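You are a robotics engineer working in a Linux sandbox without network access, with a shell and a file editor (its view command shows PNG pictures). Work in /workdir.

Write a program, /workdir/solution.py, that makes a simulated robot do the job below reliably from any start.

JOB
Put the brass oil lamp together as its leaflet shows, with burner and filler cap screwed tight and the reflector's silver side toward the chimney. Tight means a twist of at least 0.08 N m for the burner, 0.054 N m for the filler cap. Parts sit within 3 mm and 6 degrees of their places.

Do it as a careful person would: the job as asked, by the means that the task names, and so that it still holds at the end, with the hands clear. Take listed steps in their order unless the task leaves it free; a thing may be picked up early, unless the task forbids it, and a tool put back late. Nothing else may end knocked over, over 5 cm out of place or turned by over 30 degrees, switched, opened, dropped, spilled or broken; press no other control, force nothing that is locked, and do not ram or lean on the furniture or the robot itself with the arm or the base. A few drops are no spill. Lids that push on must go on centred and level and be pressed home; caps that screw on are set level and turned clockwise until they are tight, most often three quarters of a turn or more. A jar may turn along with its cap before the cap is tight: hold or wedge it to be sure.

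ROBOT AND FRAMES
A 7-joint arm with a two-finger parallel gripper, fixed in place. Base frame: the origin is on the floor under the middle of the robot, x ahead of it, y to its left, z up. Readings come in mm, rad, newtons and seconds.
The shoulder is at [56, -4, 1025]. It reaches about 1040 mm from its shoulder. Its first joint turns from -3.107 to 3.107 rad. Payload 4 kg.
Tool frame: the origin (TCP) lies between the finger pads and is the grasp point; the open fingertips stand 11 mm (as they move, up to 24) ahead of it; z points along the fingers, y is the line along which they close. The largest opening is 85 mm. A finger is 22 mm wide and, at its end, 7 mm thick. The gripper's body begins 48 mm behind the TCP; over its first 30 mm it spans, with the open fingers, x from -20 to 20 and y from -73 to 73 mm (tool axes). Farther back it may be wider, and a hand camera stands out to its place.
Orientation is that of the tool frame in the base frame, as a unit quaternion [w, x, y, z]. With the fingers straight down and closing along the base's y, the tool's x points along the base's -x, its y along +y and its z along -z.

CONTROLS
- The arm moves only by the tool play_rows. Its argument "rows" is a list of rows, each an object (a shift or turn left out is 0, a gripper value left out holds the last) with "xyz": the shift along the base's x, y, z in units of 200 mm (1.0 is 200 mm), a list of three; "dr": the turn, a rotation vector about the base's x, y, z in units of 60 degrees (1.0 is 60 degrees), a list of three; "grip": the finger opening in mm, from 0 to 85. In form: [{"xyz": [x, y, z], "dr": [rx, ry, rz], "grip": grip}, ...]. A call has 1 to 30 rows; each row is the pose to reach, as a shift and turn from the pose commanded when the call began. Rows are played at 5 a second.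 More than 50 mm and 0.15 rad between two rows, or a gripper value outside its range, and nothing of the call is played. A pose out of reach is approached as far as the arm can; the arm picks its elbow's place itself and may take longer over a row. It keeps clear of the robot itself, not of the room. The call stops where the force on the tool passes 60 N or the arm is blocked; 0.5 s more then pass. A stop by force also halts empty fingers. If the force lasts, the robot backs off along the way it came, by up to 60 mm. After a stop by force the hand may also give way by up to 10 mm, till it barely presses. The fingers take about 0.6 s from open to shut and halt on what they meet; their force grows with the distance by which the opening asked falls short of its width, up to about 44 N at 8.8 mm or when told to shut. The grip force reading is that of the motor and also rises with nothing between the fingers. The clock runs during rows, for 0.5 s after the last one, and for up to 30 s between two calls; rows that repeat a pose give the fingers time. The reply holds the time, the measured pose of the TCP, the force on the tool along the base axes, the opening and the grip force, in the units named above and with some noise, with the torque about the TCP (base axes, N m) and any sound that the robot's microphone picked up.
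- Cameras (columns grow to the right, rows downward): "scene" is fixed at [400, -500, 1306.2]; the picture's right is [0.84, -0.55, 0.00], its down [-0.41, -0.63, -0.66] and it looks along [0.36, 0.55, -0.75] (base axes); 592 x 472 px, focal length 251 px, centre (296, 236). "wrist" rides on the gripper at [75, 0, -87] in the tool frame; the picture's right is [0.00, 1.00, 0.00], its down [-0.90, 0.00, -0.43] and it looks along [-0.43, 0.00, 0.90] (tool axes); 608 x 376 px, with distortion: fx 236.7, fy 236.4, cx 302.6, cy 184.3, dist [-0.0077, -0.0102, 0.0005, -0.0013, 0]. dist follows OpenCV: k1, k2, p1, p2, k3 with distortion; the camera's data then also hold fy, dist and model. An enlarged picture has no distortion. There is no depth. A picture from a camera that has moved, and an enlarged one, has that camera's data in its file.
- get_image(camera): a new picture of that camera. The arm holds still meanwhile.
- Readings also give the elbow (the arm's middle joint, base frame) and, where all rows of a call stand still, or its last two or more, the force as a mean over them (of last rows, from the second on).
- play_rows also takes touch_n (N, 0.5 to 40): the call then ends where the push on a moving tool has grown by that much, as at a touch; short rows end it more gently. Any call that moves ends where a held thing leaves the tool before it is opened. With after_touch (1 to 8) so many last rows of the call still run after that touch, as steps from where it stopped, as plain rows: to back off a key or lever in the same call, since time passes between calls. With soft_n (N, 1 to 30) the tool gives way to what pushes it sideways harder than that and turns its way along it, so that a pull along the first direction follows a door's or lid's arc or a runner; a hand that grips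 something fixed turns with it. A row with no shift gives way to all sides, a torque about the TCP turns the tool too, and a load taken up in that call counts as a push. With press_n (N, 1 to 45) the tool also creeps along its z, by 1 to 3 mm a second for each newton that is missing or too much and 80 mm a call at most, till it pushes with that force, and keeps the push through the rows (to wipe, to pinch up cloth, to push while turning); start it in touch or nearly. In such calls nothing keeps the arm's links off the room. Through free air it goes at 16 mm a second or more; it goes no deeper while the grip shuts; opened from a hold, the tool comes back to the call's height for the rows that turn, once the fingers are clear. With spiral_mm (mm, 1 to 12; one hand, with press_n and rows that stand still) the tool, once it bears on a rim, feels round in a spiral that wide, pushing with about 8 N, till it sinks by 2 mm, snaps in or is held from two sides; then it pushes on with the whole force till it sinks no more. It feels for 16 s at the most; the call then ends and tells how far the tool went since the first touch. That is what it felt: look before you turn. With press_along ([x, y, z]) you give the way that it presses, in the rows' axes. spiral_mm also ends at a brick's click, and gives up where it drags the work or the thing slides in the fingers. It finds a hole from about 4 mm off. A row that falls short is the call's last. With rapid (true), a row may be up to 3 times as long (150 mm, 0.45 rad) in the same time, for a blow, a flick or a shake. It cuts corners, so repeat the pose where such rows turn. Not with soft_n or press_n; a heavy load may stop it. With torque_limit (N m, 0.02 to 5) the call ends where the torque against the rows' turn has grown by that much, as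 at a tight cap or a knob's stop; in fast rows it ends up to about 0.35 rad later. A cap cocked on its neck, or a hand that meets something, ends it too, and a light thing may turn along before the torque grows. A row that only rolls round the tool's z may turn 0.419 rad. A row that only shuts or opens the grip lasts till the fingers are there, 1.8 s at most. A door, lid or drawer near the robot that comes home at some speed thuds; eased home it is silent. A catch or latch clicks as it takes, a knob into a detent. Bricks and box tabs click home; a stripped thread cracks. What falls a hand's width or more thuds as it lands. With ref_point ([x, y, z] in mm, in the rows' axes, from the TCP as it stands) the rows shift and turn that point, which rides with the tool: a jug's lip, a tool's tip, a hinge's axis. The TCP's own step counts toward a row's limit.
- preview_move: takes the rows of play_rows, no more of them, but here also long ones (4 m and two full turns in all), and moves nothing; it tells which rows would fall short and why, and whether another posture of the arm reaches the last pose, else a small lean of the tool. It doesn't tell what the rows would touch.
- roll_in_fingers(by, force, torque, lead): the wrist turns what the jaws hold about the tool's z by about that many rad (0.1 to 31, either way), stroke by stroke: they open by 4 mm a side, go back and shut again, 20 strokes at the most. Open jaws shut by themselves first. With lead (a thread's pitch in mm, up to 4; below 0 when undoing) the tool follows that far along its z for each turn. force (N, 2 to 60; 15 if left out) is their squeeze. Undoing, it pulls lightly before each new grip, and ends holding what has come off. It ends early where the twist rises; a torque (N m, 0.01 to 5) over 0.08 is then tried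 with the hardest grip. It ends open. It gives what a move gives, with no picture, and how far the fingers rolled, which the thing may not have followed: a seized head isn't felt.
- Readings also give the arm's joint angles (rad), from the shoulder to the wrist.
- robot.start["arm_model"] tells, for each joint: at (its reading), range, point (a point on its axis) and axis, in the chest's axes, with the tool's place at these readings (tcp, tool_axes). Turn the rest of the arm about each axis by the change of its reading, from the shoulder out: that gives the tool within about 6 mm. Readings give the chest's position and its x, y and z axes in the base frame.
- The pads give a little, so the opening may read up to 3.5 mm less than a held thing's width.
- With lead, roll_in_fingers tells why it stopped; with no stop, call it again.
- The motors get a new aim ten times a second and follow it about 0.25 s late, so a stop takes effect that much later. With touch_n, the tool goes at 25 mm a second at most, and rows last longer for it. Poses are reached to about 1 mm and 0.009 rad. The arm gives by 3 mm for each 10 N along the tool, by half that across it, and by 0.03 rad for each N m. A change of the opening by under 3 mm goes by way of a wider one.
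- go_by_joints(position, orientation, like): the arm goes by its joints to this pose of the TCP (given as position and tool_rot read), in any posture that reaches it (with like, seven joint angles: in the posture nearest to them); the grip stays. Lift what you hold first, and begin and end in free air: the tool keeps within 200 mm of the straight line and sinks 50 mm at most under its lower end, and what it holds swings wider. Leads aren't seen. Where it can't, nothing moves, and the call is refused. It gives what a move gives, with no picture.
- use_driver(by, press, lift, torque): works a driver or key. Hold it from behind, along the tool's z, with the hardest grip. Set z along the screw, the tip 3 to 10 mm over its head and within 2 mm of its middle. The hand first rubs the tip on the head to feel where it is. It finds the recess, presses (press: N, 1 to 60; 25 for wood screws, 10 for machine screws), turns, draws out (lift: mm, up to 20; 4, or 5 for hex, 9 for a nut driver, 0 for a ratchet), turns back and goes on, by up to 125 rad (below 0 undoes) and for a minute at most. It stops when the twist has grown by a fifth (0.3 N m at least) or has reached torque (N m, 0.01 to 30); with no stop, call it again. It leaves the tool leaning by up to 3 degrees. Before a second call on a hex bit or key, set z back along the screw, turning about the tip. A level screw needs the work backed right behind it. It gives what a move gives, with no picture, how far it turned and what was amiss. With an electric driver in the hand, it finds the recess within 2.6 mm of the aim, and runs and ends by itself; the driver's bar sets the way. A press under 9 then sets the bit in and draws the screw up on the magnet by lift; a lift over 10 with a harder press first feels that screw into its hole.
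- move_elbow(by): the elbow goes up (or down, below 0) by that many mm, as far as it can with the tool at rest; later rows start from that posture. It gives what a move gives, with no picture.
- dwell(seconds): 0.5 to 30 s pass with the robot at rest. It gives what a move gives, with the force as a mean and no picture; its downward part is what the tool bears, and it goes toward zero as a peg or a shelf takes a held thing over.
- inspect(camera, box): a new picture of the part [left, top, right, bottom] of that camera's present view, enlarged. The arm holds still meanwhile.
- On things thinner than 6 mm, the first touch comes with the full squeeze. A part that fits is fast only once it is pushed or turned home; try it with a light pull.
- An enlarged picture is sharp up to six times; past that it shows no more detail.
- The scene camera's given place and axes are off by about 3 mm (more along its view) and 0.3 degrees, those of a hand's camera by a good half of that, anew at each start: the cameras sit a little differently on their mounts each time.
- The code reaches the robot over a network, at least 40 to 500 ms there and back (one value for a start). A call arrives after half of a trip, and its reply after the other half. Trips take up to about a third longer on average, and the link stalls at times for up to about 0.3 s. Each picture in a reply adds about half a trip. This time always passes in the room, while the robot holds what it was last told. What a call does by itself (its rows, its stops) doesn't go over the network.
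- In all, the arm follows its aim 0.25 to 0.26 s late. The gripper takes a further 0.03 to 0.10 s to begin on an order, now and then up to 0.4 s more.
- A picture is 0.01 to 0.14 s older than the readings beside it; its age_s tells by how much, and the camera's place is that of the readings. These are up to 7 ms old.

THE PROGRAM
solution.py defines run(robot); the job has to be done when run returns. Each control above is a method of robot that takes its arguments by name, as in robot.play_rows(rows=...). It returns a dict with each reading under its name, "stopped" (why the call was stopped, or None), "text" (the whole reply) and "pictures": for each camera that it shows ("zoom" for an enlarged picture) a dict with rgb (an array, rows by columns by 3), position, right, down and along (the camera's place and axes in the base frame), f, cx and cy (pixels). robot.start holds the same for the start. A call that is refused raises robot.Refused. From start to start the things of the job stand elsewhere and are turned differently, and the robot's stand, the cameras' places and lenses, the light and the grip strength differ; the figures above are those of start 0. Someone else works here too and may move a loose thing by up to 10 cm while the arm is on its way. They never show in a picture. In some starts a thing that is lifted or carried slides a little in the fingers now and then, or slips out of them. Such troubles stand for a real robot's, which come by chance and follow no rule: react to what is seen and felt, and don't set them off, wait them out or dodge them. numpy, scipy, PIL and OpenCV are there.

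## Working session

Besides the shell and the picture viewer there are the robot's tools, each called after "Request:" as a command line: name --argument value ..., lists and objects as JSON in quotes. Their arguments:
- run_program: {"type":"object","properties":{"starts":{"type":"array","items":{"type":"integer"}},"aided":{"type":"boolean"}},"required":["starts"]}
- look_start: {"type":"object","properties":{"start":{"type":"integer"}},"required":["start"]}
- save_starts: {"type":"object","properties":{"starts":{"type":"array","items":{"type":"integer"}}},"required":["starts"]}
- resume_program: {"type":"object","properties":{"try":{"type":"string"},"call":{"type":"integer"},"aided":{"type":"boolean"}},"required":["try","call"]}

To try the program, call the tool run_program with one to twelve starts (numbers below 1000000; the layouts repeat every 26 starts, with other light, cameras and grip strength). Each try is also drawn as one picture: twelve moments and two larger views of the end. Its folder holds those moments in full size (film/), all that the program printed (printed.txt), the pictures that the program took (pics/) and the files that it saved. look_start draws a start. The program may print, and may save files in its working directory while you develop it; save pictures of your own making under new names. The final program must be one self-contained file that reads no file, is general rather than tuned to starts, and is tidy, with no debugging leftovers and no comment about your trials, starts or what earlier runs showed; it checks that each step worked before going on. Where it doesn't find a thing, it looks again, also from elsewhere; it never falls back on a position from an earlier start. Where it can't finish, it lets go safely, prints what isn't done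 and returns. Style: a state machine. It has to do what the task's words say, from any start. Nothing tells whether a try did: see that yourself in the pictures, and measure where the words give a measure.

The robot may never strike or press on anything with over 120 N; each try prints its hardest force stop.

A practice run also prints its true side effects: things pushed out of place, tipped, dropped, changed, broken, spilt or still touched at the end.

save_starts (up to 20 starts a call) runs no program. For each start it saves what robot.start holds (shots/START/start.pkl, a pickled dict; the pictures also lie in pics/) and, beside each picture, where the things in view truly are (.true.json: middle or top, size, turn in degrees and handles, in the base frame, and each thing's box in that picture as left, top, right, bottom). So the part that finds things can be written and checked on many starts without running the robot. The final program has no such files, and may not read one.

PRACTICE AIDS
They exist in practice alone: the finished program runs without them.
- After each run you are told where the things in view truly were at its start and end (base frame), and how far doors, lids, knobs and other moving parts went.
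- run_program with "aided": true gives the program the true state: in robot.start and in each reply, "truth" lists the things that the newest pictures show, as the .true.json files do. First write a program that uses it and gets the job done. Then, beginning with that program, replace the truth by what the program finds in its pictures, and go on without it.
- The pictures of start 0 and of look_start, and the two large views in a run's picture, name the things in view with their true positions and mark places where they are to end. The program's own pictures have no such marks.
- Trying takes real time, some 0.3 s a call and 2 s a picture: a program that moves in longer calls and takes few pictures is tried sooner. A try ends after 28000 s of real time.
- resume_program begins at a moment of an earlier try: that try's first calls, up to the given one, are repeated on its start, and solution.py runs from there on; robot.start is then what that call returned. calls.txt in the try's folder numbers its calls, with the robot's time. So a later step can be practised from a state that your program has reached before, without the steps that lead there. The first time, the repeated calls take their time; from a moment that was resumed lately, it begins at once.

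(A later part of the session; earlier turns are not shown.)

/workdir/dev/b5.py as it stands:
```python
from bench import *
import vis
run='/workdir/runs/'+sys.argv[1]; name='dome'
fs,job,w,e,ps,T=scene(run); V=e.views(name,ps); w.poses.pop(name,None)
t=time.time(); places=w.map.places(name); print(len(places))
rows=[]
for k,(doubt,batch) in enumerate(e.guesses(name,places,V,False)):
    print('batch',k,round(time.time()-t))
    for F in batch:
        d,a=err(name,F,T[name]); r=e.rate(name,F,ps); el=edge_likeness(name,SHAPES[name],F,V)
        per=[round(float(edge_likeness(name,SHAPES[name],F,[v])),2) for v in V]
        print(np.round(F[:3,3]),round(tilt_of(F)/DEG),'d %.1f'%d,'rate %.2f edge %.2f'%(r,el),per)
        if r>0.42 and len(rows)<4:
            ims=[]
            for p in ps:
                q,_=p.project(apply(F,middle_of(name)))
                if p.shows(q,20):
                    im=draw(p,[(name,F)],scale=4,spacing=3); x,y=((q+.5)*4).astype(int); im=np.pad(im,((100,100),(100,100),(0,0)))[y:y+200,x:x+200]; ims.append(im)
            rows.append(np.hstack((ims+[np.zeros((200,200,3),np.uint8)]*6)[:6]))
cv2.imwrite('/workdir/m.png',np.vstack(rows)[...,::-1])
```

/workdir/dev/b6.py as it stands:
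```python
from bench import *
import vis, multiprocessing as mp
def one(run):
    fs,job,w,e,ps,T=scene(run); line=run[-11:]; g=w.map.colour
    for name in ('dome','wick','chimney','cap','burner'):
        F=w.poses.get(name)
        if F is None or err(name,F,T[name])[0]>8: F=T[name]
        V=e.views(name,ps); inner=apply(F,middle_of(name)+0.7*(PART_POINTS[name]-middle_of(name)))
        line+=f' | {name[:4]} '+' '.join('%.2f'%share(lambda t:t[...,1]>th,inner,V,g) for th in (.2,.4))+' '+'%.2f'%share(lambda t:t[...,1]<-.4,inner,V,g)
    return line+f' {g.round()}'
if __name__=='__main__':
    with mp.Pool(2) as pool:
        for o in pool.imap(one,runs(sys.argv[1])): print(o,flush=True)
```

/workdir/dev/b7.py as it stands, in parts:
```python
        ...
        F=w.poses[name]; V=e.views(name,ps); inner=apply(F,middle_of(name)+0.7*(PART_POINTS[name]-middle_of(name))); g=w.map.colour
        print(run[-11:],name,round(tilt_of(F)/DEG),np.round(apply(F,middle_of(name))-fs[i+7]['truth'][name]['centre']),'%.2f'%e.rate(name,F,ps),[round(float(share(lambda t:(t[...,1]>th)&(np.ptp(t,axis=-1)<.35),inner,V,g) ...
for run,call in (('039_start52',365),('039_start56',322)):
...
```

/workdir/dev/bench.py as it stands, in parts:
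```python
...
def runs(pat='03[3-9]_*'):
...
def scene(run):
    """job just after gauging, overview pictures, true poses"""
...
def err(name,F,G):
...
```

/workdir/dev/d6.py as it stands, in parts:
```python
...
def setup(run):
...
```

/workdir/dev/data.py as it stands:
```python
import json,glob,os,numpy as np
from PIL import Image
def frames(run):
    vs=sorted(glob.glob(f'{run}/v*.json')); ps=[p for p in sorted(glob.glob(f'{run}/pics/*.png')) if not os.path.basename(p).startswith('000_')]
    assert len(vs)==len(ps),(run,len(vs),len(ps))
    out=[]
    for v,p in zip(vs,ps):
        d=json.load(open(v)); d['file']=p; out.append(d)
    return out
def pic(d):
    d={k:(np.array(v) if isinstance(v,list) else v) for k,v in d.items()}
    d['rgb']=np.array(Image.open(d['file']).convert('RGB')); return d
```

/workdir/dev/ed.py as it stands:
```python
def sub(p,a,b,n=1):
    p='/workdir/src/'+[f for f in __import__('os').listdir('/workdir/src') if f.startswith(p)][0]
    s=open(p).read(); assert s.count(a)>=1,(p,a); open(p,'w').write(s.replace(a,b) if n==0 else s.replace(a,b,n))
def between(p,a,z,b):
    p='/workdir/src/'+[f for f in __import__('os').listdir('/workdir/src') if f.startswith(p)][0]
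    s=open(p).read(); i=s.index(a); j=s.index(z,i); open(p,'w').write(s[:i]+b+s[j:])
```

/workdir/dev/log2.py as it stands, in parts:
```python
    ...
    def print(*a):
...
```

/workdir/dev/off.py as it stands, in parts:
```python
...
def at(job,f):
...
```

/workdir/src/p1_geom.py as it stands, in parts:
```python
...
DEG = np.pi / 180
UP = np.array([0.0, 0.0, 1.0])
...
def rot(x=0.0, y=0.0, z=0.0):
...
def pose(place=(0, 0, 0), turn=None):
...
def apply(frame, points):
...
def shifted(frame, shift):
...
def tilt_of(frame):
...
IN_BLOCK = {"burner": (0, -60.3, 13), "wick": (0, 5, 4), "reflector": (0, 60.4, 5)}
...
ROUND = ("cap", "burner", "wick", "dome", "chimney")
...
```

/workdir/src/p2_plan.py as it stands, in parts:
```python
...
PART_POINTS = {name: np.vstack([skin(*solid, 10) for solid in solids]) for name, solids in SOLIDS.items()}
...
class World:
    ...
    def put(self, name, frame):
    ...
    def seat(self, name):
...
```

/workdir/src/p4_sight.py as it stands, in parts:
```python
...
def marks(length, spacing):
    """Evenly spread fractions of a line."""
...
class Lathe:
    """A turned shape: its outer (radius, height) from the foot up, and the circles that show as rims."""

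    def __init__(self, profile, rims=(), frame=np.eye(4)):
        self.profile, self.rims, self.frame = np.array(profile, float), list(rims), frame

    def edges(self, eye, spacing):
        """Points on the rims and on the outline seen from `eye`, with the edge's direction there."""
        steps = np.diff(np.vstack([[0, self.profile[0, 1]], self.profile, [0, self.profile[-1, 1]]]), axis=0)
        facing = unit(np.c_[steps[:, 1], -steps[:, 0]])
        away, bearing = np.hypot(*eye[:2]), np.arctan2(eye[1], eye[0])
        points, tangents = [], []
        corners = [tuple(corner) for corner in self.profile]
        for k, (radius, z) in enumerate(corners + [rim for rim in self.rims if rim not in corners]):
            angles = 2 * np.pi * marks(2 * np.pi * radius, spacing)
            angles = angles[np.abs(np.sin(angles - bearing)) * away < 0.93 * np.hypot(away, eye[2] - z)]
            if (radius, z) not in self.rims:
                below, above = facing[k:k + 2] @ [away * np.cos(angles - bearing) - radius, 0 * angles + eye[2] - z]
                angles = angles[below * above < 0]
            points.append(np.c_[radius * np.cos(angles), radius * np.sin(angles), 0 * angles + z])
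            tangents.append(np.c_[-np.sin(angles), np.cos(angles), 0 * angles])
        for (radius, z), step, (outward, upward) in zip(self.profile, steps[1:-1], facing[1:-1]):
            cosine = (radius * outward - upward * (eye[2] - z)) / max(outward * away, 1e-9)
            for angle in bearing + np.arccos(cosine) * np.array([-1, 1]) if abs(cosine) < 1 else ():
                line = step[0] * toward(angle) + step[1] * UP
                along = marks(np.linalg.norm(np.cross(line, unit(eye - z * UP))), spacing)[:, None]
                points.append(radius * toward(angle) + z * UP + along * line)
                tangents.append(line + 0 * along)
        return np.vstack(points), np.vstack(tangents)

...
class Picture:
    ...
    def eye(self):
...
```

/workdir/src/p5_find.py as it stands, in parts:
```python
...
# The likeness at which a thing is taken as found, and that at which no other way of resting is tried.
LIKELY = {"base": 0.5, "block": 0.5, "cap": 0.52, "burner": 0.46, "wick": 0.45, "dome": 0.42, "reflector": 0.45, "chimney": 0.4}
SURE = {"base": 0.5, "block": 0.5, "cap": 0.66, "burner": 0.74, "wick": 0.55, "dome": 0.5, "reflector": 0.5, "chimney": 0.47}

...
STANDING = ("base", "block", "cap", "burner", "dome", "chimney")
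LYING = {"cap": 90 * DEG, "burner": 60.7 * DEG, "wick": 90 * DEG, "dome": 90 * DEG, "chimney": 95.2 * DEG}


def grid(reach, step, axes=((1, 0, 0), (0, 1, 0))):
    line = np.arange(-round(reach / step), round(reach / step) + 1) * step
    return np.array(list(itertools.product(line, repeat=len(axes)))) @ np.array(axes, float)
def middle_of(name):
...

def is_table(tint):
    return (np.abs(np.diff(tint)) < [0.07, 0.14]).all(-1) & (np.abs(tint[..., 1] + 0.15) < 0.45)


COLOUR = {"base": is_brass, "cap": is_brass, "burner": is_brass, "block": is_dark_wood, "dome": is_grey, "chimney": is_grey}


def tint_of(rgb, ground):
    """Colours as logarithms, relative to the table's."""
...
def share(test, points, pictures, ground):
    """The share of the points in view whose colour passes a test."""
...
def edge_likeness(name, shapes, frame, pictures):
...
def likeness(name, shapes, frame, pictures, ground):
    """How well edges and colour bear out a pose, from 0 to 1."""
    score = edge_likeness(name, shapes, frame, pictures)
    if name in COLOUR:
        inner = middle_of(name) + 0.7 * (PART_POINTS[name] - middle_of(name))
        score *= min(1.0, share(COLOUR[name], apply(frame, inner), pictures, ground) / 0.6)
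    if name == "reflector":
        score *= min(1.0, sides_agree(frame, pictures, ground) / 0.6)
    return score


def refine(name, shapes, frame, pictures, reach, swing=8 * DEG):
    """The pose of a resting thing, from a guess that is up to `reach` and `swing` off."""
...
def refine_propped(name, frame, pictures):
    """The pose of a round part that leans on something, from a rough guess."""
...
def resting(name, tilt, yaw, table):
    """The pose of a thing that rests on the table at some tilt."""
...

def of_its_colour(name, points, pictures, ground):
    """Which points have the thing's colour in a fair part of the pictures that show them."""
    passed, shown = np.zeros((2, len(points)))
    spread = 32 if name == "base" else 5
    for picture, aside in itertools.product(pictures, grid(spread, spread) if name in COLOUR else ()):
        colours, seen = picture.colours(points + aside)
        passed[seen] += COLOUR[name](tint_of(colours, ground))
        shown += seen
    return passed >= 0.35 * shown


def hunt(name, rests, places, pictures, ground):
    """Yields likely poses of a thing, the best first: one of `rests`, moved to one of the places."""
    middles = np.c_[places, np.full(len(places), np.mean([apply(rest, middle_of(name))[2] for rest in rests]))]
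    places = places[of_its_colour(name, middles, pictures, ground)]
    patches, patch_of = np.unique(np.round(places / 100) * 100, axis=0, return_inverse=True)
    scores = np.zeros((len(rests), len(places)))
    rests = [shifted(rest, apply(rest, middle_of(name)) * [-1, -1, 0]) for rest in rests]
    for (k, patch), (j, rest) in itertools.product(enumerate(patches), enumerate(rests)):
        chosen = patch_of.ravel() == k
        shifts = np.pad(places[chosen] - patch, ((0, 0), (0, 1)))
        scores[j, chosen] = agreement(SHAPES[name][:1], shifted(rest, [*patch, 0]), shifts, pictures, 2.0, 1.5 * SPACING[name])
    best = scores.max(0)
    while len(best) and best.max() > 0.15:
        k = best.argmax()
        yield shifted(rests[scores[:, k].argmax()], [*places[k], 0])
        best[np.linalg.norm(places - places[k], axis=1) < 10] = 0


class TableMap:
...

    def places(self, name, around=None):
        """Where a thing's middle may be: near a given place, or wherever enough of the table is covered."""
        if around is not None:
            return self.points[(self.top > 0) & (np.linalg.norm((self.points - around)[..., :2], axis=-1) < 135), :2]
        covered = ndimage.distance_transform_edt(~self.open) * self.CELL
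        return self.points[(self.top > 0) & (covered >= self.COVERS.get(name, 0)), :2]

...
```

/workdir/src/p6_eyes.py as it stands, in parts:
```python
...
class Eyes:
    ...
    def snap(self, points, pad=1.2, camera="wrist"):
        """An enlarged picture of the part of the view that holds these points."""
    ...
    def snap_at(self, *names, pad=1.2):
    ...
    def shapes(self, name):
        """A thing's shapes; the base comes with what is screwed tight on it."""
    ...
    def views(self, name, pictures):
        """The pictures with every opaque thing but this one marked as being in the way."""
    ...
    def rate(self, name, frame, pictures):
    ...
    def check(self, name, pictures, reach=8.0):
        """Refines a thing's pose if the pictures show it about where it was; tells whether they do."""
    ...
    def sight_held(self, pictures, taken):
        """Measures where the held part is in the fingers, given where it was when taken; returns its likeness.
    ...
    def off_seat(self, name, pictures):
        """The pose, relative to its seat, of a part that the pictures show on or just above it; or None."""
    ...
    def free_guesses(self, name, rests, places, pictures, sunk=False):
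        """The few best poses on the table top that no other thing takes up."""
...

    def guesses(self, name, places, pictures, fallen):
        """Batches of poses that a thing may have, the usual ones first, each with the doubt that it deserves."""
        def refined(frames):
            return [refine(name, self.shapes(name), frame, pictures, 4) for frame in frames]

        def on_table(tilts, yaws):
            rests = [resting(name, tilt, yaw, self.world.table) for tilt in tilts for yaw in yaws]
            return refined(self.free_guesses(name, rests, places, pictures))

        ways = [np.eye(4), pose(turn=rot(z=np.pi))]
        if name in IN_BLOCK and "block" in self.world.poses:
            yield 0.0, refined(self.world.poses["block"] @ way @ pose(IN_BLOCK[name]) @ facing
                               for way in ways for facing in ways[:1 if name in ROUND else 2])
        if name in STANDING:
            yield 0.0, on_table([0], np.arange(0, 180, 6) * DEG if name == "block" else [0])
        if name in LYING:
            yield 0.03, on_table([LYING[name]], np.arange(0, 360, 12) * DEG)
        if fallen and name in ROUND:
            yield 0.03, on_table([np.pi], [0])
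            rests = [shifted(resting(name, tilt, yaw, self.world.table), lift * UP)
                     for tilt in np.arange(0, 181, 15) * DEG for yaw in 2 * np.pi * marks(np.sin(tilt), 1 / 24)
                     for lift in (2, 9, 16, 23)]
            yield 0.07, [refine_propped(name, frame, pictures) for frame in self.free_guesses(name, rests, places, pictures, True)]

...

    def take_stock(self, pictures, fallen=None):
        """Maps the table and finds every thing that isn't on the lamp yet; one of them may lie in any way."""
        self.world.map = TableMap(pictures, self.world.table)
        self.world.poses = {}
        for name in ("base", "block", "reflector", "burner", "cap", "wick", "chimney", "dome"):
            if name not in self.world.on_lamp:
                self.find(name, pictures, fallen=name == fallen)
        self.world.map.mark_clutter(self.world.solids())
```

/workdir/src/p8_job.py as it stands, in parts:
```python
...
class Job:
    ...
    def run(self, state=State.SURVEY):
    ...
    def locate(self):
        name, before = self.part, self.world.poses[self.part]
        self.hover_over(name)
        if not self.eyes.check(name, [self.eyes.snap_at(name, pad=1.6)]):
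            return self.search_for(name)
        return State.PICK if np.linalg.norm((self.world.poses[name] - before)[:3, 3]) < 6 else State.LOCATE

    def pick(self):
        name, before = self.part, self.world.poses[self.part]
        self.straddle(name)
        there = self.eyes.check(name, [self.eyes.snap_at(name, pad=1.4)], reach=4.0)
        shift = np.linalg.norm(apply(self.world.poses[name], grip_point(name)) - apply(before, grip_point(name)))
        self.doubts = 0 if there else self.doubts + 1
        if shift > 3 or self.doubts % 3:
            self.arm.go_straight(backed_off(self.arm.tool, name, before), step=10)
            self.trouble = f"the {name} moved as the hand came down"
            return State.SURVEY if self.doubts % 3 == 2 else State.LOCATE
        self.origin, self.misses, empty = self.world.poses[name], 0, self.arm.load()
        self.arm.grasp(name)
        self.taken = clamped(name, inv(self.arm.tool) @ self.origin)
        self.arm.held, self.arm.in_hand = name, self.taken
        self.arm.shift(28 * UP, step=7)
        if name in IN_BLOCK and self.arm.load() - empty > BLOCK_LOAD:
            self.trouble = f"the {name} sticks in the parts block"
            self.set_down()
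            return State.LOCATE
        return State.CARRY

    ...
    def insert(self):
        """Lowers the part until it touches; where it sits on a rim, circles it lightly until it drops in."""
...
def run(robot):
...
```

```bash
cd /workdir; cat > /tmp/e.py <<'E'
import sys; sys.path.insert(0,'dev')
from ed import *
sub('p5','''def is_table(tint):''','''def is_marked(tint):
    return np.abs(tint[..., 1]) > 0.3


def is_table(tint):''')
sub('p5','''COLOUR = {"base": is_brass, "cap": is_brass, "burner": is_brass, "block": is_dark_wood, "dome": is_grey, "chimney": is_grey}
''','''# The colours of each thing, each with the share of it that they take up at least.
COLOURS = {"base": {is_brass: 0.6}, "cap": {is_brass: 0.6}, "burner": {is_brass: 0.6}, "block": {is_dark_wood: 0.6},
           "wick": {is_marked: 0.2}, "dome": {is_grey: 0.6, is_marked: 0.2}, "chimney": {is_grey: 0.6}, "reflector": {}}
''')
sub('p5','''    score = edge_likeness(name, shapes, frame, pictures)
    if name in COLOUR:
        inner = middle_of(name) + 0.7 * (PART_POINTS[name] - middle_of(name))
        score *= min(1.0, share(COLOUR[name], apply(frame, inner), pictures, ground) / 0.6)
''','''    score = edge_likeness(name, shapes, frame, pictures)
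    inner = apply(frame, middle_of(name) + 0.7 * (PART_POINTS[name] - middle_of(name)))
    for test, least in COLOURS[name].items():
        score *= min(1.0, share(test, inner, pictures, ground) / least)
''')
between('p5','def of_its_colour','def hunt','''def of_its_colour(name, points, pictures, ground):
    """Which points have the thing's colours in a fair part of the pictures that show them."""
    passed, shown = np.zeros((len(COLOURS[name]), len(points))), np.zeros(len(points))
    spread = {"base": 32, "dome": 9}.get(name, 5)
    for picture, aside in itertools.product(pictures, grid(spread, spread)):
        colours, seen = picture.colours(points + aside)
        for votes, test in zip(passed, COLOURS[name]):
            votes[seen] += test(tint_of(colours, ground))
        shown += seen
    return (passed >= 0.58 * np.outer(list(COLOURS[name].values()), shown)).all(0)


''')
sub('p5','''    def places(self, name, around=None):''','''    def places(self, name, around=None, within=135):''')
sub('p5','axis=-1) < 135), :2]','axis=-1) < within), :2]')
E
python /tmp/e.py; cd dev; sed -i 's/(t\[...,1\]>th)&(np.ptp(t,axis=-1)<.35)/abs(t[...,1])>th/g; s/in(.2,.4)/in(.2,.3,.4)/g' b7.py; python b7.py; sed -i "s/lambda t:t\[...,1\]>th/lambda t:abs(t[...,1])>th/; s/for th in (.2,.4)/for th in (.2,.3)/; s/('dome','wick','chimney','cap','burner')/('dome','wick')/" b6.py; python b6.py '035_* 039_*' | sort -k5 | head -4;  python b6.py '035_* 039_*' | sort -k10 | head -4; python b5.py 039_start52
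```

```text
/033_start1 wick 90 [-1.  0. -1.] 0.76 [0.71, 0.69, 0.66]
039_start52 dome 180 0.45 [0.94, 0.85, 0.7]
039_start56 dome 90 0.34 [0.53, 0.37, 0.28]
039_start52 | dome 0.49 0.30 0.08 | wick 0.80 0.66 0.14 [ 96. 103. 103.]
039_start56 | dome 0.58 0.41 0.10 | wick 0.77 0.63 0.16 [121. 121. 118.]
039_start50 | dome 0.61 0.42 0.14 | wick 0.76 0.63 0.17 [110. 117. 119.]
035_start47 | dome 0.55 0.42 0.17 | wick 0.80 0.67 0.26 [100. 108. 110.]
035_start45 | dome 0.63 0.50 0.21 | wick 0.69 0.52 0.25 [111. 122. 128.]
035_start57 | dome 0.64 0.50 0.18 | wick 0.70 0.55 0.19 [101. 113. 120.]
039_start46 | dome 0.62 0.53 0.19 | wick 0.77 0.57 0.18 [106. 114. 115.]
039_start44 | dome 0.62 0.46 0.12 | wick 0.74 0.59 0.12 [114. 123. 125.]
31968
batch 0 3
[ 582. -471.  740.] 0 d 2.9 rate 0.37 edge 0.37 [0.43, 0.16, 0.0, 0.0, 0.0, 0.0, 0.31, 0.46]
[ 663. -364.  740.] 0 d 131.4 rate 0.22 edge 0.22 [0.3, 0.11, -0.01, 0.0, 0.0, 0.0, 0.13, 0.18]
[ 579. -463.  740.] 0 d 7.6 rate 0.21 edge 0.21 [0.23, 0.18, 0.0, 0.0, 0.0, 0.0, 0.17, 0.19]
[ 718. -483.  740.] 0 d 135.2 rate 0.09 edge 0.28 [0.27, 0.25, 0.0, 0.0, 0.0, 0.0, 0.0, 0.0]
[ 723. -500.  740.] 0 d 143.0 rate 0.07 edge 0.24 [0.2, 0.15, 0.0, 0.0, 0.0, 0.0, 0.0, 0.0]
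[ 587. -464.  740.] 0 d 5.9 rate 0.19 edge 0.19 [0.2, 0.19, 0.0, 0.0, 0.0, 0.0, 0.15, 0.15]
batch 1 20
[ 704. -496.  759.] 88 d 139.5 rate 0.18 edge 0.58 [0.58, 0.38, 0.0, 0.0, 0.0, 0.0, 0.0, 0.0]
[ 565. -473.  759.] 90 d 3.2 rate 0.41 edge 0.41 [0.38, 0.33, 0.0, 0.0, 0.0, 0.0, 0.35, 0.43]
[ 703. -487.  759.] 89 d 136.3 rate 0.11 edge 0.47 [0.48, 0.39, 0.0, 0.0, 0.0, 0.0, 0.0, 0.0]
[ 677. -627.  759.] 90 d 191.6 rate 0.32 edge 0.44 [0.45, 0.0, 0.0, 0.0, 0.0, 0.0, 0.0, 0.0]
[ 588. -477.  759.] 90 d 9.2 rate 0.27 edge 0.27 [0.24, 0.27, 0.0, 0.0, 0.0, 0.0, 0.26, 0.19]
[ 676. -608.  759.] 88 d 176.3 rate 0.39 edge 0.40 [0.41, 0.0, 0.0, 0.0, 0.0, 0.0, 0.0, 0.0]Traceback (most recent call last):
  File "/workdir/dev/b5.py", line 20, in <module>
    cv2.imwrite('/workdir/m.png',np.vstack(rows)[...,::-1])
                                 ~~~~~~~~~^^^^^^
    return _nx.concatenate(arrs, 0, dtype=dtype, casting=casting)
           ~~~~~~~~~~~~~~~^^^^^^^^^^^^^^^^^^^^^^^^^^^^^^^^^^^^^^^
ValueError: need at least one array to concatenate
```

```bash
cd /workdir/dev; cat > b4.py <<'E'
from bench import *
import vis, multiprocessing as mp
name=sys.argv[1]
def one(run):
    line=run[-11:]; t=time.process_time()
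    fs,job,w,e,ps,T=scene(run); V=e.views(name,ps); w.poses.pop(name,None)
    places=w.map.places(name)
    for k,(doubt,batch) in enumerate(itertools.islice(e.guesses(name,places,V,False),int(sys.argv[3]))):
        res={}
        for F in batch:
            d,a=err(name,F,T[name]); key='near' if d<12 else 'far'
            res[key]=max(res.get(key,(0,0)),(e.rate(name,F,ps),d))
        line+=' | '+' '.join("%.2f (%3.0f)"%res.get(k,(0,0)) for k in('near','far'))
    return line+' %.0fs'%(time.process_time()-t)
if __name__=='__main__':
    with mp.Pool(2) as pool:
        for o in pool.imap(one,runs(sys.argv[2])): print(o,flush=True)
E
time OMP_NUM_THREADS=1 timeout 560 python b4.py dome '039_* 035_* 034_*' 2
```

```text
039_start42 | 0.54 (  1) 0.30 (432) | 0.36 (  2) 0.47 (451) 28s
039_start44 | 0.58 (  3) 0.24 (125) | 0.41 (  4) 0.48 (157) 25s
039_start46 | 0.63 (  2) 0.22 ( 96) | 0.45 (  1) 0.49 (163) 27s
039_start49 | 0.52 (  1) 0.23 (269) | 0.00 (  0) 0.48 (282) 28s
039_start50 | 0.54 (  1) 0.27 (263) | 0.35 (  2) 0.49 (382) 28s
039_start52 | 0.37 (  3) 0.22 (131) | 0.41 (  3) 0.39 (176) 26s
039_start55 | 0.50 (  2) 0.22 (330) | 0.31 (  2) 0.48 (415) 25s
039_start56 | 0.40 (  3) 0.26 (322) | 0.30 (  2) 0.40 (374) 30s
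039_start60 | 0.57 (  3) 0.23 (292) | 0.45 (  3) 0.47 (170) 29s
039_start61 | 0.56 (  2) 0.28 (407) | 0.00 (  0) 0.28 (407) 25s
039_start62 | 0.62 (  3) 0.23 ( 97) | 0.40 (  4) 0.49 (398) 23s
039_start63 | 0.52 (  1) 0.25 (197) | 0.36 (  2) 0.45 (299) 29s
035_start27 | 0.43 (  3) 0.25 (114) | 0.45 (  4) 0.49 (268) 33s
035_start28 | 0.61 (  1) 0.20 (142) | 0.42 (  1) 0.45 (325) 29s
035_start32 | 0.59 (  2) 0.26 (297) | 0.00 (  0) 0.57 (218) 24s
035_start33 | 0.58 (  1) 0.21 ( 88) | 0.38 (  1) 0.53 (377) 30s
035_start43 | 0.49 (  3) 0.24 (126) | 0.40 (  3) 0.49 (397) 25s
035_start45 | 0.51 (  4) 0.33 (359) | 0.00 (  0) 0.49 (449) 28s
035_start47 | 0.40 (  3) 0.16 (402) | 0.39 (  6) 0.47 (274) 24s
035_start48 | 0.54 (  1) 0.34 (208) | 0.45 (  2) 0.45 (142) 27s
035_start51 | 0.60 (  4) 0.20 ( 82) | 0.48 (  3) 0.34 (227) 23s
035_start57 | 0.55 (  1) 0.23 (131) | 0.42 (  1) 0.36 (191) 31s
035_start65 | 0.59 (  3) 0.25 (166) | 0.48 (  2) 0.49 (335) 22s
035_start67 | 0.59 (  2) 0.21 ( 84) | 0.46 (  2) 0.47 (232) 26s
/034_start0 | 0.48 (  3) 0.21 (130) | 0.42 (  3) 0.28 (174) 20s
034_start13 | 0.60 (  2) 0.24 (163) | 0.52 (  3) 0.54 (292) 32s
034_start16 | 0.56 (  1) 0.28 (428) | 0.00 (  0) 0.45 (444) 25s
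034_start19 | 0.50 (  3) 0.32 (357) | 0.00 (  0) 0.50 (448) 29s
034_start21 | 0.38 (  5) 0.21 (401) | 0.33 (  8) 0.46 (273) 29s
034_start24 | 0.57 (  1) 0.24 (263) | 0.38 (  2) 0.46 (377) 30s
/034_start5 | 0.54 (  1) 0.22 (116) | 0.40 (  1) 0.48 (195) 30s
/034_start9 | 0.62 (  1) 0.26 (406) | 0.37 (  1) 0.43 (203) 25s
real	7m29.862s
user	14m22.966s
sys	0m2.888s
```

```bash
cd /workdir/dev; sed -i 's/if r>0.42 and len(rows)<4/if r>0.40 and k and len(rows)<3/' b5.py; (python b5.py 035_start32 | tail -7; cp ../m.png /tmp/a.png); (python b5.py 039_start46 | tail -7); python -c "
import cv2,numpy as np
cv2.imwrite('/workdir/m.png',cv2.resize(np.vstack([cv2.imread('/tmp/a.png'),cv2.imread('/workdir/m.png')]),None,fx=.7,fy=.7))"
```

```text
batch 1 24
[642.  65. 759.] 89 d 104.7 rate 0.17 edge 0.17 [0.23, 0.18, -0.09, 0.0, 0.0, -0.02, 0.15, 0.23]
[ 704. -397.  759.] 89 d 406.4 rate 0.13 edge 0.57 [0.0, 0.0, 0.52, 0.55, 0.0, 0.0, 0.0, 0.0]
[694. 226. 759.] 85 d 218.3 rate 0.57 edge 0.57 [0.53, 0.53, 0.0, 0.0, 0.0, 0.0, 0.0, 0.0]
[677. -32. 759.] 90 d 55.6 rate 0.07 edge 0.07 [-0.01, -0.03, 0.14, 0.14, 0.0, 0.0, 0.0, 0.0]
[677. -25. 759.] 90 d 49.5 rate 0.07 edge 0.07 [-0.01, -0.05, 0.16, 0.13, 0.0, 0.0, 0.0, 0.0]
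[680. 228. 759.] 87 d 221.4 rate 0.46 edge 0.47 [0.42, 0.46, 0.0, 0.0, 0.0, 0.0, 0.0, 0.0]
batch 1 25
[ 718. -241.  759.] 91 d 1.3 rate 0.45 edge 0.45 [0.4, 0.47, 0.38, 0.0, 0.0, 0.0, 0.0, 0.0]
[484. 134. 759.] 90 d 450.2 rate -0.00 edge -0.00 [0.0, -0.03, -0.12, 0.07, 0.01, -0.02, 0.01, 0.0]
[515. 135. 759.] 90 d 420.8 rate 0.03 edge 0.03 [0.0, 0.03, 0.01, 0.05, 0.05, 0.04, -0.03, 0.0]
[ 728. -398.  759.] 87 d 163.2 rate 0.49 edge 0.49 [0.44, 0.48, 0.0, 0.0, 0.0, 0.0, 0.0, 0.0]
[ 706. -330.  759.] 90 d 99.8 rate 0.30 edge 0.30 [0.17, 0.3, 0.23, 0.0, 0.0, 0.0, 0.0, 0.0]
[509. 140. 759.] 90 d 432.4 rate -0.01 edge -0.02 [0.0, -0.03, 0.0, -0.03, -0.02, 0.0, -0.02, 0.0]
```

View /workdir/m.png

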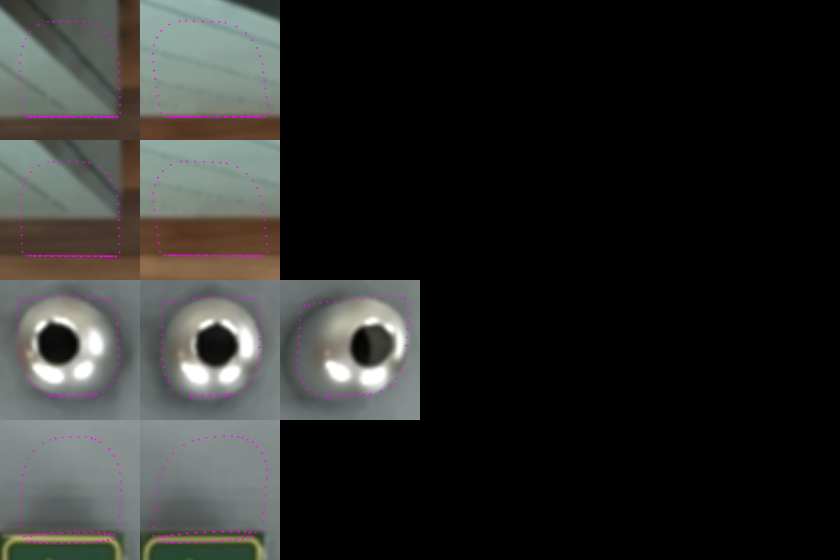

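```bash
cd /workdir; cat > /tmp/e.py <<'E'
import sys; sys.path.insert(0,'dev')
from ed import *
sub('p4','''        corners = [tuple(corner) for corner in self.profile]
        for k, (radius, z) in enumerate(corners + [rim for rim in self.rims if rim not in corners]):''','''        corners = [tuple(corner) for corner in self.profile]
        rims = [(radius, z) for radius, z in self.rims if z or eye[2] < -0.4 * away]
        for k, (radius, z) in enumerate(corners + [rim for rim in rims if rim not in corners]):''')
sub('p4','if (radius, z) not in self.rims:','if (radius, z) not in rims:')
sub('p4','''and the circles that show as rims."""''','''and the circles that show as rims.

    Those at its foot count only for an eye that looks into it.
    """''')
E
python /tmp/e.py; cd dev; python b7.py; time OMP_NUM_THREADS=1 timeout 560 python b4.py dome '039_start4[246] 039_start5[26] 035_start3[23] 034_start13' 2
```

```text
/033_start1 wick 90 [-1.  0. -1.] 0.76 [0.71, 0.69, 0.66]
039_start52 dome 180 0.45 [0.94, 0.85, 0.7]
039_start56 dome 90 0.35 [0.53, 0.37, 0.28]
039_start42 | 0.56 (  1) 0.30 (432) | 0.36 (  2) 0.32 (428) 25s
039_start44 | 0.59 (  3) 0.24 (125) | 0.41 (  4) 0.29 (123) 24s
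039_start46 | 0.63 (  2) 0.22 ( 94) | 0.49 (  1) 0.29 ( 92) 21s
039_start52 | 0.37 (  3) 0.21 (131) | 0.40 (  3) 0.24 (129) 16s
039_start56 | 0.41 (  3) 0.26 (322) | 0.31 (  4) 0.23 (328) 24s
035_start32 | 0.60 (  2) 0.25 (298) | 0.39 (  3) 0.32 (218) 22s
035_start33 | 0.59 (  1) 0.21 ( 88) | 0.43 (  1) 0.30 ( 88) 26s
034_start13 | 0.61 (  2) 0.23 (163) | 0.52 (  3) 0.13 (133) 22s
real	1m31.846s
user	3m0.728s
sys	0m0.621s
```

```bash
cd /workdir/dev; cat > b8.py <<'E'
from bench import *
import vis, multiprocessing as mp
def one(run):
    fs,M=setup(run); line=run[-11:]
    for faint in (0.008,0.06):
        vis.FAINT_ON_DOME=faint; vis.LIKELY['dome']=0.0
        C=[f for f in fs if f['tag']=='CARRY dome' and f['camera']=='wrist']; V=[f for f in fs if f['tag']=='VERIFY dome']; W=[f for f in fs if f['tag']=='VERIFY wick']
        if len(C)<2 or len(V)<2: return line
        _,job,w,e=snap(run,C[-1]['call']-2); p=at(job,C[-1]); h0=job.arm.in_hand
        r=e.sight_held([p],job.taken); line+=f" || held {r:.2f} {np.round((job.arm.in_hand-job.taken)[:3,3],1)}"
        _,job,w,e=snap(run,V[-2]['call']-1); job.arm.held=None; w.put('dome',w.seat('dome')); ps=[at(job,f) for f in V[-2:]]; er=e.off_seat('dome',ps)
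        line+=f" seat {e.rate('dome',w.seat('dome')@er,ps):.2f} {np.round(er[:3,3],1)}" if er is not None else ' seat None'
        _,job,w,e=snap(run,W[-2]['call']-1); job.arm.held=None; w.put('dome',w.seat('dome')); ps=[at(job,f) for f in W[-2:]]; er=e.off_seat('dome',ps)
        line+=f" absent {e.rate('dome',w.seat('dome')@er,ps):.2f}" if er is not None else ' absent None'
    return line
if __name__=='__main__':
    with mp.Pool(2) as pool:
        for o in pool.imap(one,runs(sys.argv[1])): print(o,flush=True)
E
time OMP_NUM_THREADS=1 timeout 560 python b8.py '039_* 035_*'
```

```text
039_start42 || held 0.65 [ 2.2 -0.1 -0. ] seat 0.79 [-0.1  0.6 -0.3] absent 0.07 || held 0.62 [ 2.2 -0.1 -0. ] seat 0.78 [-0.1  0.6 -0.3] absent 0.04
039_start44 || held 0.73 [-0.  -0.1 -0. ] seat 0.75 [-1.2 -0.  -0.1] absent 0.06 || held 0.68 [-0.  -0.1 -0. ] seat 0.72 [-1.2 -0.  -0.1] absent 0.05
039_start46 || held 0.69 [ 0.6  0.3 -0. ] seat 0.75 [ 0.4 -0.1  0.1] absent 0.05 || held 0.66 [ 0.6  0.3 -0. ] seat 0.74 [ 0.4 -0.1  0.1] absent 0.04
039_start49 || held 0.66 [1.5 0.2 0. ] seat 0.76 [-0.4 -0.1 -0. ] absent 0.07 || held 0.64 [1.5 0.2 0. ] seat 0.75 [-0.4 -0.1 -0. ] absent 0.03
039_start50 || held 0.67 [0.  0.1 0. ] seat 0.76 [-0.1  0.2  0.3] absent 0.08 || held 0.64 [0.  0.1 0. ] seat 0.75 [-0.2  0.1  0.4] absent 0.06
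039_start52
039_start55
039_start56 || held 0.70 [ 2.1 -0.1 -0. ] seat 0.72 [-1.1  0.   0.2] absent 0.06 || held 0.67 [ 2.1 -0.1 -0. ] seat 0.70 [-1.  -0.   0.3] absent 0.05
039_start60 || held 0.71 [0.5 0.3 0. ] seat 0.75 [-0.9 -0.6  0.2] absent 0.06 || held 0.67 [0.5 0.3 0. ] seat 0.72 [-0.9 -0.6  0.2] absent 0.04
039_start61 || held 0.70 [ 1.5 -0.   0. ] seat 0.76 [0.2 0.  0.5] absent 0.06 || held 0.67 [ 1.5 -0.   0. ] seat 0.75 [0.2 0.  0.5] absent 0.05
039_start62 || held 0.59 [ 0.3 -0.1 -4.8] seat 0.77 [ 0.1 -0.8 -0.2] absent 0.04 || held 0.59 [ 0.3 -0.1 -4.8] seat 0.76 [ 0.1 -0.8 -0.2] absent 0.04
039_start63 || held 0.71 [ 1.4  0.1 -0. ] seat 0.75 [-0.   0.   0.5] absent 0.06 || held 0.67 [ 1.4  0.1 -0. ] seat 0.73 [-0.   0.   0.5] absent 0.05
035_start27 || held 0.68 [-0.1  0.1  0. ] seat 0.76 [-0.1  0.8  0.7] absent 0.05 || held 0.66 [-0.1  0.1  0. ] seat 0.73 [-0.1  0.7  1. ] absent 0.05
035_start28 || held 0.67 [ 1.9 -0.  -0. ] seat 0.76 [0.1 0.2 0.4] absent 0.07 || held 0.63 [ 1.9 -0.  -0. ] seat 0.74 [0.1 0.3 0.5] absent 0.05
035_start32 || held 0.68 [ 0.4  0.  -0. ] seat 0.74 [0.5 0.5 0.3] absent 0.06 || held 0.66 [ 0.4  0.  -0. ] seat 0.72 [0.5 0.5 0.3] absent 0.05
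035_start33 || held 0.69 [ 0.2 -0.  -0. ] seat 0.74 [ 0.5 -0.7  0.6] absent 0.07 || held 0.65 [ 0.2 -0.1 -0. ] seat 0.73 [ 0.5 -0.9  0.5] absent 0.06
035_start43 || held 0.66 [ 0.3 -0.   0. ] seat 0.71 [-0.2 -0.1  0.3] absent 0.05 || held 0.63 [ 0.3 -0.   0. ] seat 0.70 [-0.2 -0.1  0.3] absent 0.04
035_start45 || held 0.71 [ 0.1 -0.1 -0.4] seat 0.77 [-0.1 -0.7  0.2] absent 0.06 || held 0.69 [ 0.1 -0.1 -0.4] seat 0.73 [-0.1 -0.7  0.2] absent 0.05
035_start47 || held 0.59 [ 1.5 -0.1 -4.5] seat 0.74 [-0.3  0.3  0.4] absent 0.07 || held 0.55 [ 1.5 -0.1 -4.5] seat 0.72 [-0.3  0.3  0.4] absent 0.05
035_start48 || held 0.65 [0.3 0.2 0. ] seat 0.74 [-1.2  0.   0.9] absent 0.06 || held 0.63 [0.3 0.2 0. ] seat 0.75 [-1.  -0.1  0.8] absent 0.05
035_start51 || held 0.68 [ 1.4 -0.1  0. ] seat 0.75 [0.5 0.  0.3] absent 0.05 || held 0.65 [ 1.4 -0.1  0. ] seat 0.74 [0.5 0.  0.3] absent 0.04
035_start57 || held 0.67 [ 1.3 -0.  -0. ] seat 0.76 [0.3 0.2 0.2] absent 0.07 || held 0.65 [ 1.3 -0.  -0. ] seat 0.74 [0.3 0.2 0.1] absent 0.06
035_start65 || held 0.68 [ 0.6  0.1 -0. ] seat 0.72 [ 0.1 -0.   2. ] absent 0.06 || held 0.66 [ 0.5  0.1 -0. ] seat 0.71 [-0.1  0.5  0.4] absent 0.05
035_start67 || held 0.69 [ 1.7 -0.  -0. ] seat 0.75 [-0.1  0.3  0.2] absent 0.06 || held 0.68 [ 1.7 -0.  -0. ] seat 0.74 [-0.1  0.3  0.2] absent 0.05
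real	1m8.949s
user	2m13.141s
sys	0m0.923s
```

```bash
cd /workdir; cat > /tmp/e.py <<'E'
import sys; sys.path.insert(0,'dev')
from ed import *
sub('p5','"dome": 0.42, "reflector": 0.45','"dome": 0.27, "reflector": 0.45')
sub('p5','"dome": 0.5, "reflector": 0.5','"dome": 0.35, "reflector": 0.5')
sub('p5','''"chimney": 95.2 * DEG}
''','''"chimney": 95.2 * DEG}

# The less usual a way of resting, the more is taken off its likeness.
UPRIGHT, ON_ITS_SIDE, UPSIDE_DOWN, PROPPED = 0.0, 0.03, 0.04, 0.07
''')
between('p6','    def guesses(self','    def take_stock','''    def guesses(self, name, places, pictures, oddest):
        """Batches of poses that a thing may have, from the usual way of resting up to the oddest, each with its doubt."""
        def refined(frames):
            return [refine(name, self.shapes(name), frame, pictures, 4) for frame in frames]

        def on_table(tilt, yaws):
            rests = [resting(name, tilt, yaw, self.world.table) for yaw in yaws]
            return refined(self.free_guesses(name, rests, places, pictures))

        ways = [np.eye(4), pose(turn=rot(z=np.pi))]
        if name in IN_BLOCK and "block" in self.world.poses:
            yield UPRIGHT, refined(self.world.poses["block"] @ way @ pose(IN_BLOCK[name]) @ facing
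                                   for way in ways for facing in ways[:1 if name in ROUND else 2])
        if name in STANDING:
            yield UPRIGHT, on_table(0, np.arange(0, 180, 6) * DEG if name == "block" else [0])
        if name in LYING:
            yield ON_ITS_SIDE, on_table(LYING[name], np.arange(0, 360, 12) * DEG)
        if name in LYING and name in STANDING and oddest >= UPSIDE_DOWN:
            yield UPSIDE_DOWN, on_table(np.pi, [0])
        if name in LYING and oddest >= PROPPED:
            rests = [shifted(resting(name, tilt, yaw, self.world.table), lift * UP)
                     for tilt in np.arange(0, 181, 15) * DEG for yaw in 2 * np.pi * marks(np.sin(tilt), 1 / 24)
                     for lift in (2, 9, 16, 23)]
            yield PROPPED, [refine_propped(name, frame, pictures) for frame in self.free_guesses(name, rests, places, pictures, True)]

    def choose(self, name, batches, pictures, least, enough=np.inf):
        """Takes the best of the guesses as a thing's pose if it rates over `least`; tells whether one does."""
        best, rating = None, least
        for doubt, batch in batches:
            for frame in batch:
                score = self.rate(name, frame, pictures) - doubt
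                if score > rating:
                    best, rating = frame, score
            if rating > enough:
                break
        if best is not None:
            self.world.put(name, best)
        return best is not None

    def find(self, name, pictures, around=None, fallen=False):
        """Looks for a thing anywhere on the table, or around a place; tells whether it was found."""
        if name == "base":
            for part in self.world.on_lamp:
                self.world.poses.pop(part, None)
        places, oddest = self.world.map.places(name, around), PROPPED if fallen else ON_ITS_SIDE
        batches = self.guesses(name, places, self.views(name, pictures), oddest)
        return self.choose(name, batches, pictures, LIKELY[name], SURE[name] + 0.1 * fallen)

    def study(self, name, pictures):
        """Checks a part from close by, where it may turn out to rest in another way than it seemed to from afar."""
        found, frame = self.check(name, pictures), self.world.poses[name]
        places = self.world.map.places(name, apply(frame, middle_of(name)), 14)
        batches = self.guesses(name, places, self.views(name, pictures), UPSIDE_DOWN)
        return self.choose(name, batches, pictures, self.rate(name, frame, pictures) + 0.02 if found else LIKELY[name]) or found

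''')
sub('p8','if not self.eyes.check(name, [self.eyes.snap_at(name, pad=1.6)]):','if not self.eyes.study(name, [self.eyes.snap_at(name, pad=1.6)]):')
sub('p8','''        self.doubts = 0 if there else self.doubts + 1
        if shift > 3 or self.doubts % 3:''','''        self.doubts = 0 if there and shift < (5 if self.doubts else 3) else self.doubts + 1
        if self.doubts % 3:''')
E
python /tmp/e.py; cd dev; cat > b9.py <<'E'
from bench import *
import vis, multiprocessing as mp
def one(run):
    out=[]; fs,M=setup(run)
    for f in fs:
        st,_,name=f['tag'].partition(' ')
        if st!='LOCATE': continue
        _,job,w,e=snap(run,f['call']-1); F=w.poses[name]; p=at(job,f); t=time.process_time()
        ok0=e.check(name,[p]); C=w.poses[name]; r0=e.rate(name,C,[p]); w.poses[name]=F
        ok=e.study(name,[p]); G=w.poses[name]; d,a=err(name,C,G)
        if not ok or not ok0 or d>1 or a>8: out.append(f"{run[-11:]} {f['call']} {name} t{tilt_of(F)/DEG:.0f} check {ok0} {r0:.2f} study {ok} {e.rate(name,G,[p]):.2f} t{tilt_of(G)/DEG:.0f} d{d:.1f} a{a:.0f} {time.process_time()-t:.0f}s")
    return out
if __name__=='__main__':
    with mp.Pool(2) as pool:
        for o in pool.imap(one,runs(sys.argv[1])):
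            if o: print('\n'.join(o),flush=True)
E
time OMP_NUM_THREADS=1 timeout 570 python b9.py '039_* 035_* 033_*'
```

```text
039_start44 38 cap t0 check False 0.00 study False 0.00 t0 d0.0 a0 0s
039_start52 221 dome t91 check True 0.33 study True 0.49 t0 d7.3 a91 1s
039_start52 224 dome t90 check True 0.34 study True 0.49 t0 d7.6 a90 1s
039_start52 233 dome t90 check True 0.36 study True 0.50 t0 d8.3 a90 1s
039_start52 243 dome t89 check True 0.34 study True 0.48 t0 d7.8 a89 1s
039_start52 253 dome t87 check True 0.33 study True 0.50 t0 d8.5 a86 1s
039_start52 262 dome t85 check True 0.33 study True 0.50 t0 d9.0 a85 1s
039_start52 270 dome t83 check True 0.36 study True 0.53 t0 d6.0 a83 1s
039_start52 278 dome t85 check True 0.37 study True 0.52 t0 d5.3 a85 1s
039_start52 288 dome t86 check True 0.34 study True 0.51 t0 d8.5 a86 1s
039_start52 296 dome t88 check True 0.33 study True 0.53 t0 d8.2 a87 1s
039_start52 307 dome t88 check True 0.30 study True 0.51 t0 d8.1 a88 1s
039_start52 317 dome t87 check True 0.33 study True 0.50 t0 d8.8 a87 1s
039_start55 77 cap t0 check True 0.57 study True 0.80 t180 d2.7 a180 1s
039_start55 90 cap t0 check True 0.55 study True 0.80 t180 d2.6 a180 1s
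039_start55 101 cap t0 check True 0.53 study True 0.79 t180 d2.7 a180 1s
039_start55 112 cap t0 check False 0.54 study True 0.80 t180 d1.1 a180 1s
039_start55 137 cap t0 check False 0.35 study True 0.80 t180 d1.6 a180 0s
039_start55 162 cap t0 check True 0.54 study True 0.79 t180 d2.8 a180 0s
039_start55 172 cap t0 check False 0.56 study True 0.80 t180 d2.1 a180 0s
039_start55 201 cap t0 check True 0.54 study True 0.79 t180 d2.9 a180 0s
039_start55 211 cap t0 check False 0.55 study True 0.79 t180 d1.2 a180 1s
039_start55 238 cap t0 check True 0.58 study True 0.79 t180 d3.5 a180 0s
039_start55 246 cap t0 check False 0.56 study True 0.79 t180 d0.7 a180 0s
039_start55 272 cap t0 check True 0.57 study True 0.80 t180 d2.6 a180 0s
039_start55 280 cap t0 check False 0.55 study True 0.79 t180 d1.7 a180 0s
039_start56 236 dome t180 check True 0.45 study True 0.59 t0 d6.2 a180 1s
039_start56 239 dome t180 check True 0.45 study True 0.56 t0 d9.6 a180 1s
039_start56 281 dome t180 check True 0.46 study True 0.56 t0 d8.0 a180 1s
039_start56 366 dome t180 check True 0.48 study True 0.59 t0 d9.7 a180 1s
039_start56 402 dome t180 check True 0.45 study True 0.61 t0 d6.4 a180 1s
039_start56 447 dome t0 check True 0.43 study True 0.48 t0 d1.9 a0 1s
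039_start60 46 cap t0 check False -0.00 study False -0.00 t0 d0.0 a0 0s
035_start32 46 cap t0 check False -0.00 study False -0.00 t0 d0.0 a0 0s
035_start48 106 burner t0 check False -0.00 study False -0.00 t0 d0.0 a0 0s
033_start12 155 cap t0 check True 0.61 study True 0.74 t180 d2.2 a180 1s
033_start12 209 cap t0 check True 0.55 study True 0.78 t180 d2.7 a180 1s
033_start15 226 cap t91 check True 0.72 study True 0.78 t87 d0.8 a180 1s
real	1m37.224s
user	3m4.895s
sys	0m1.067s
```

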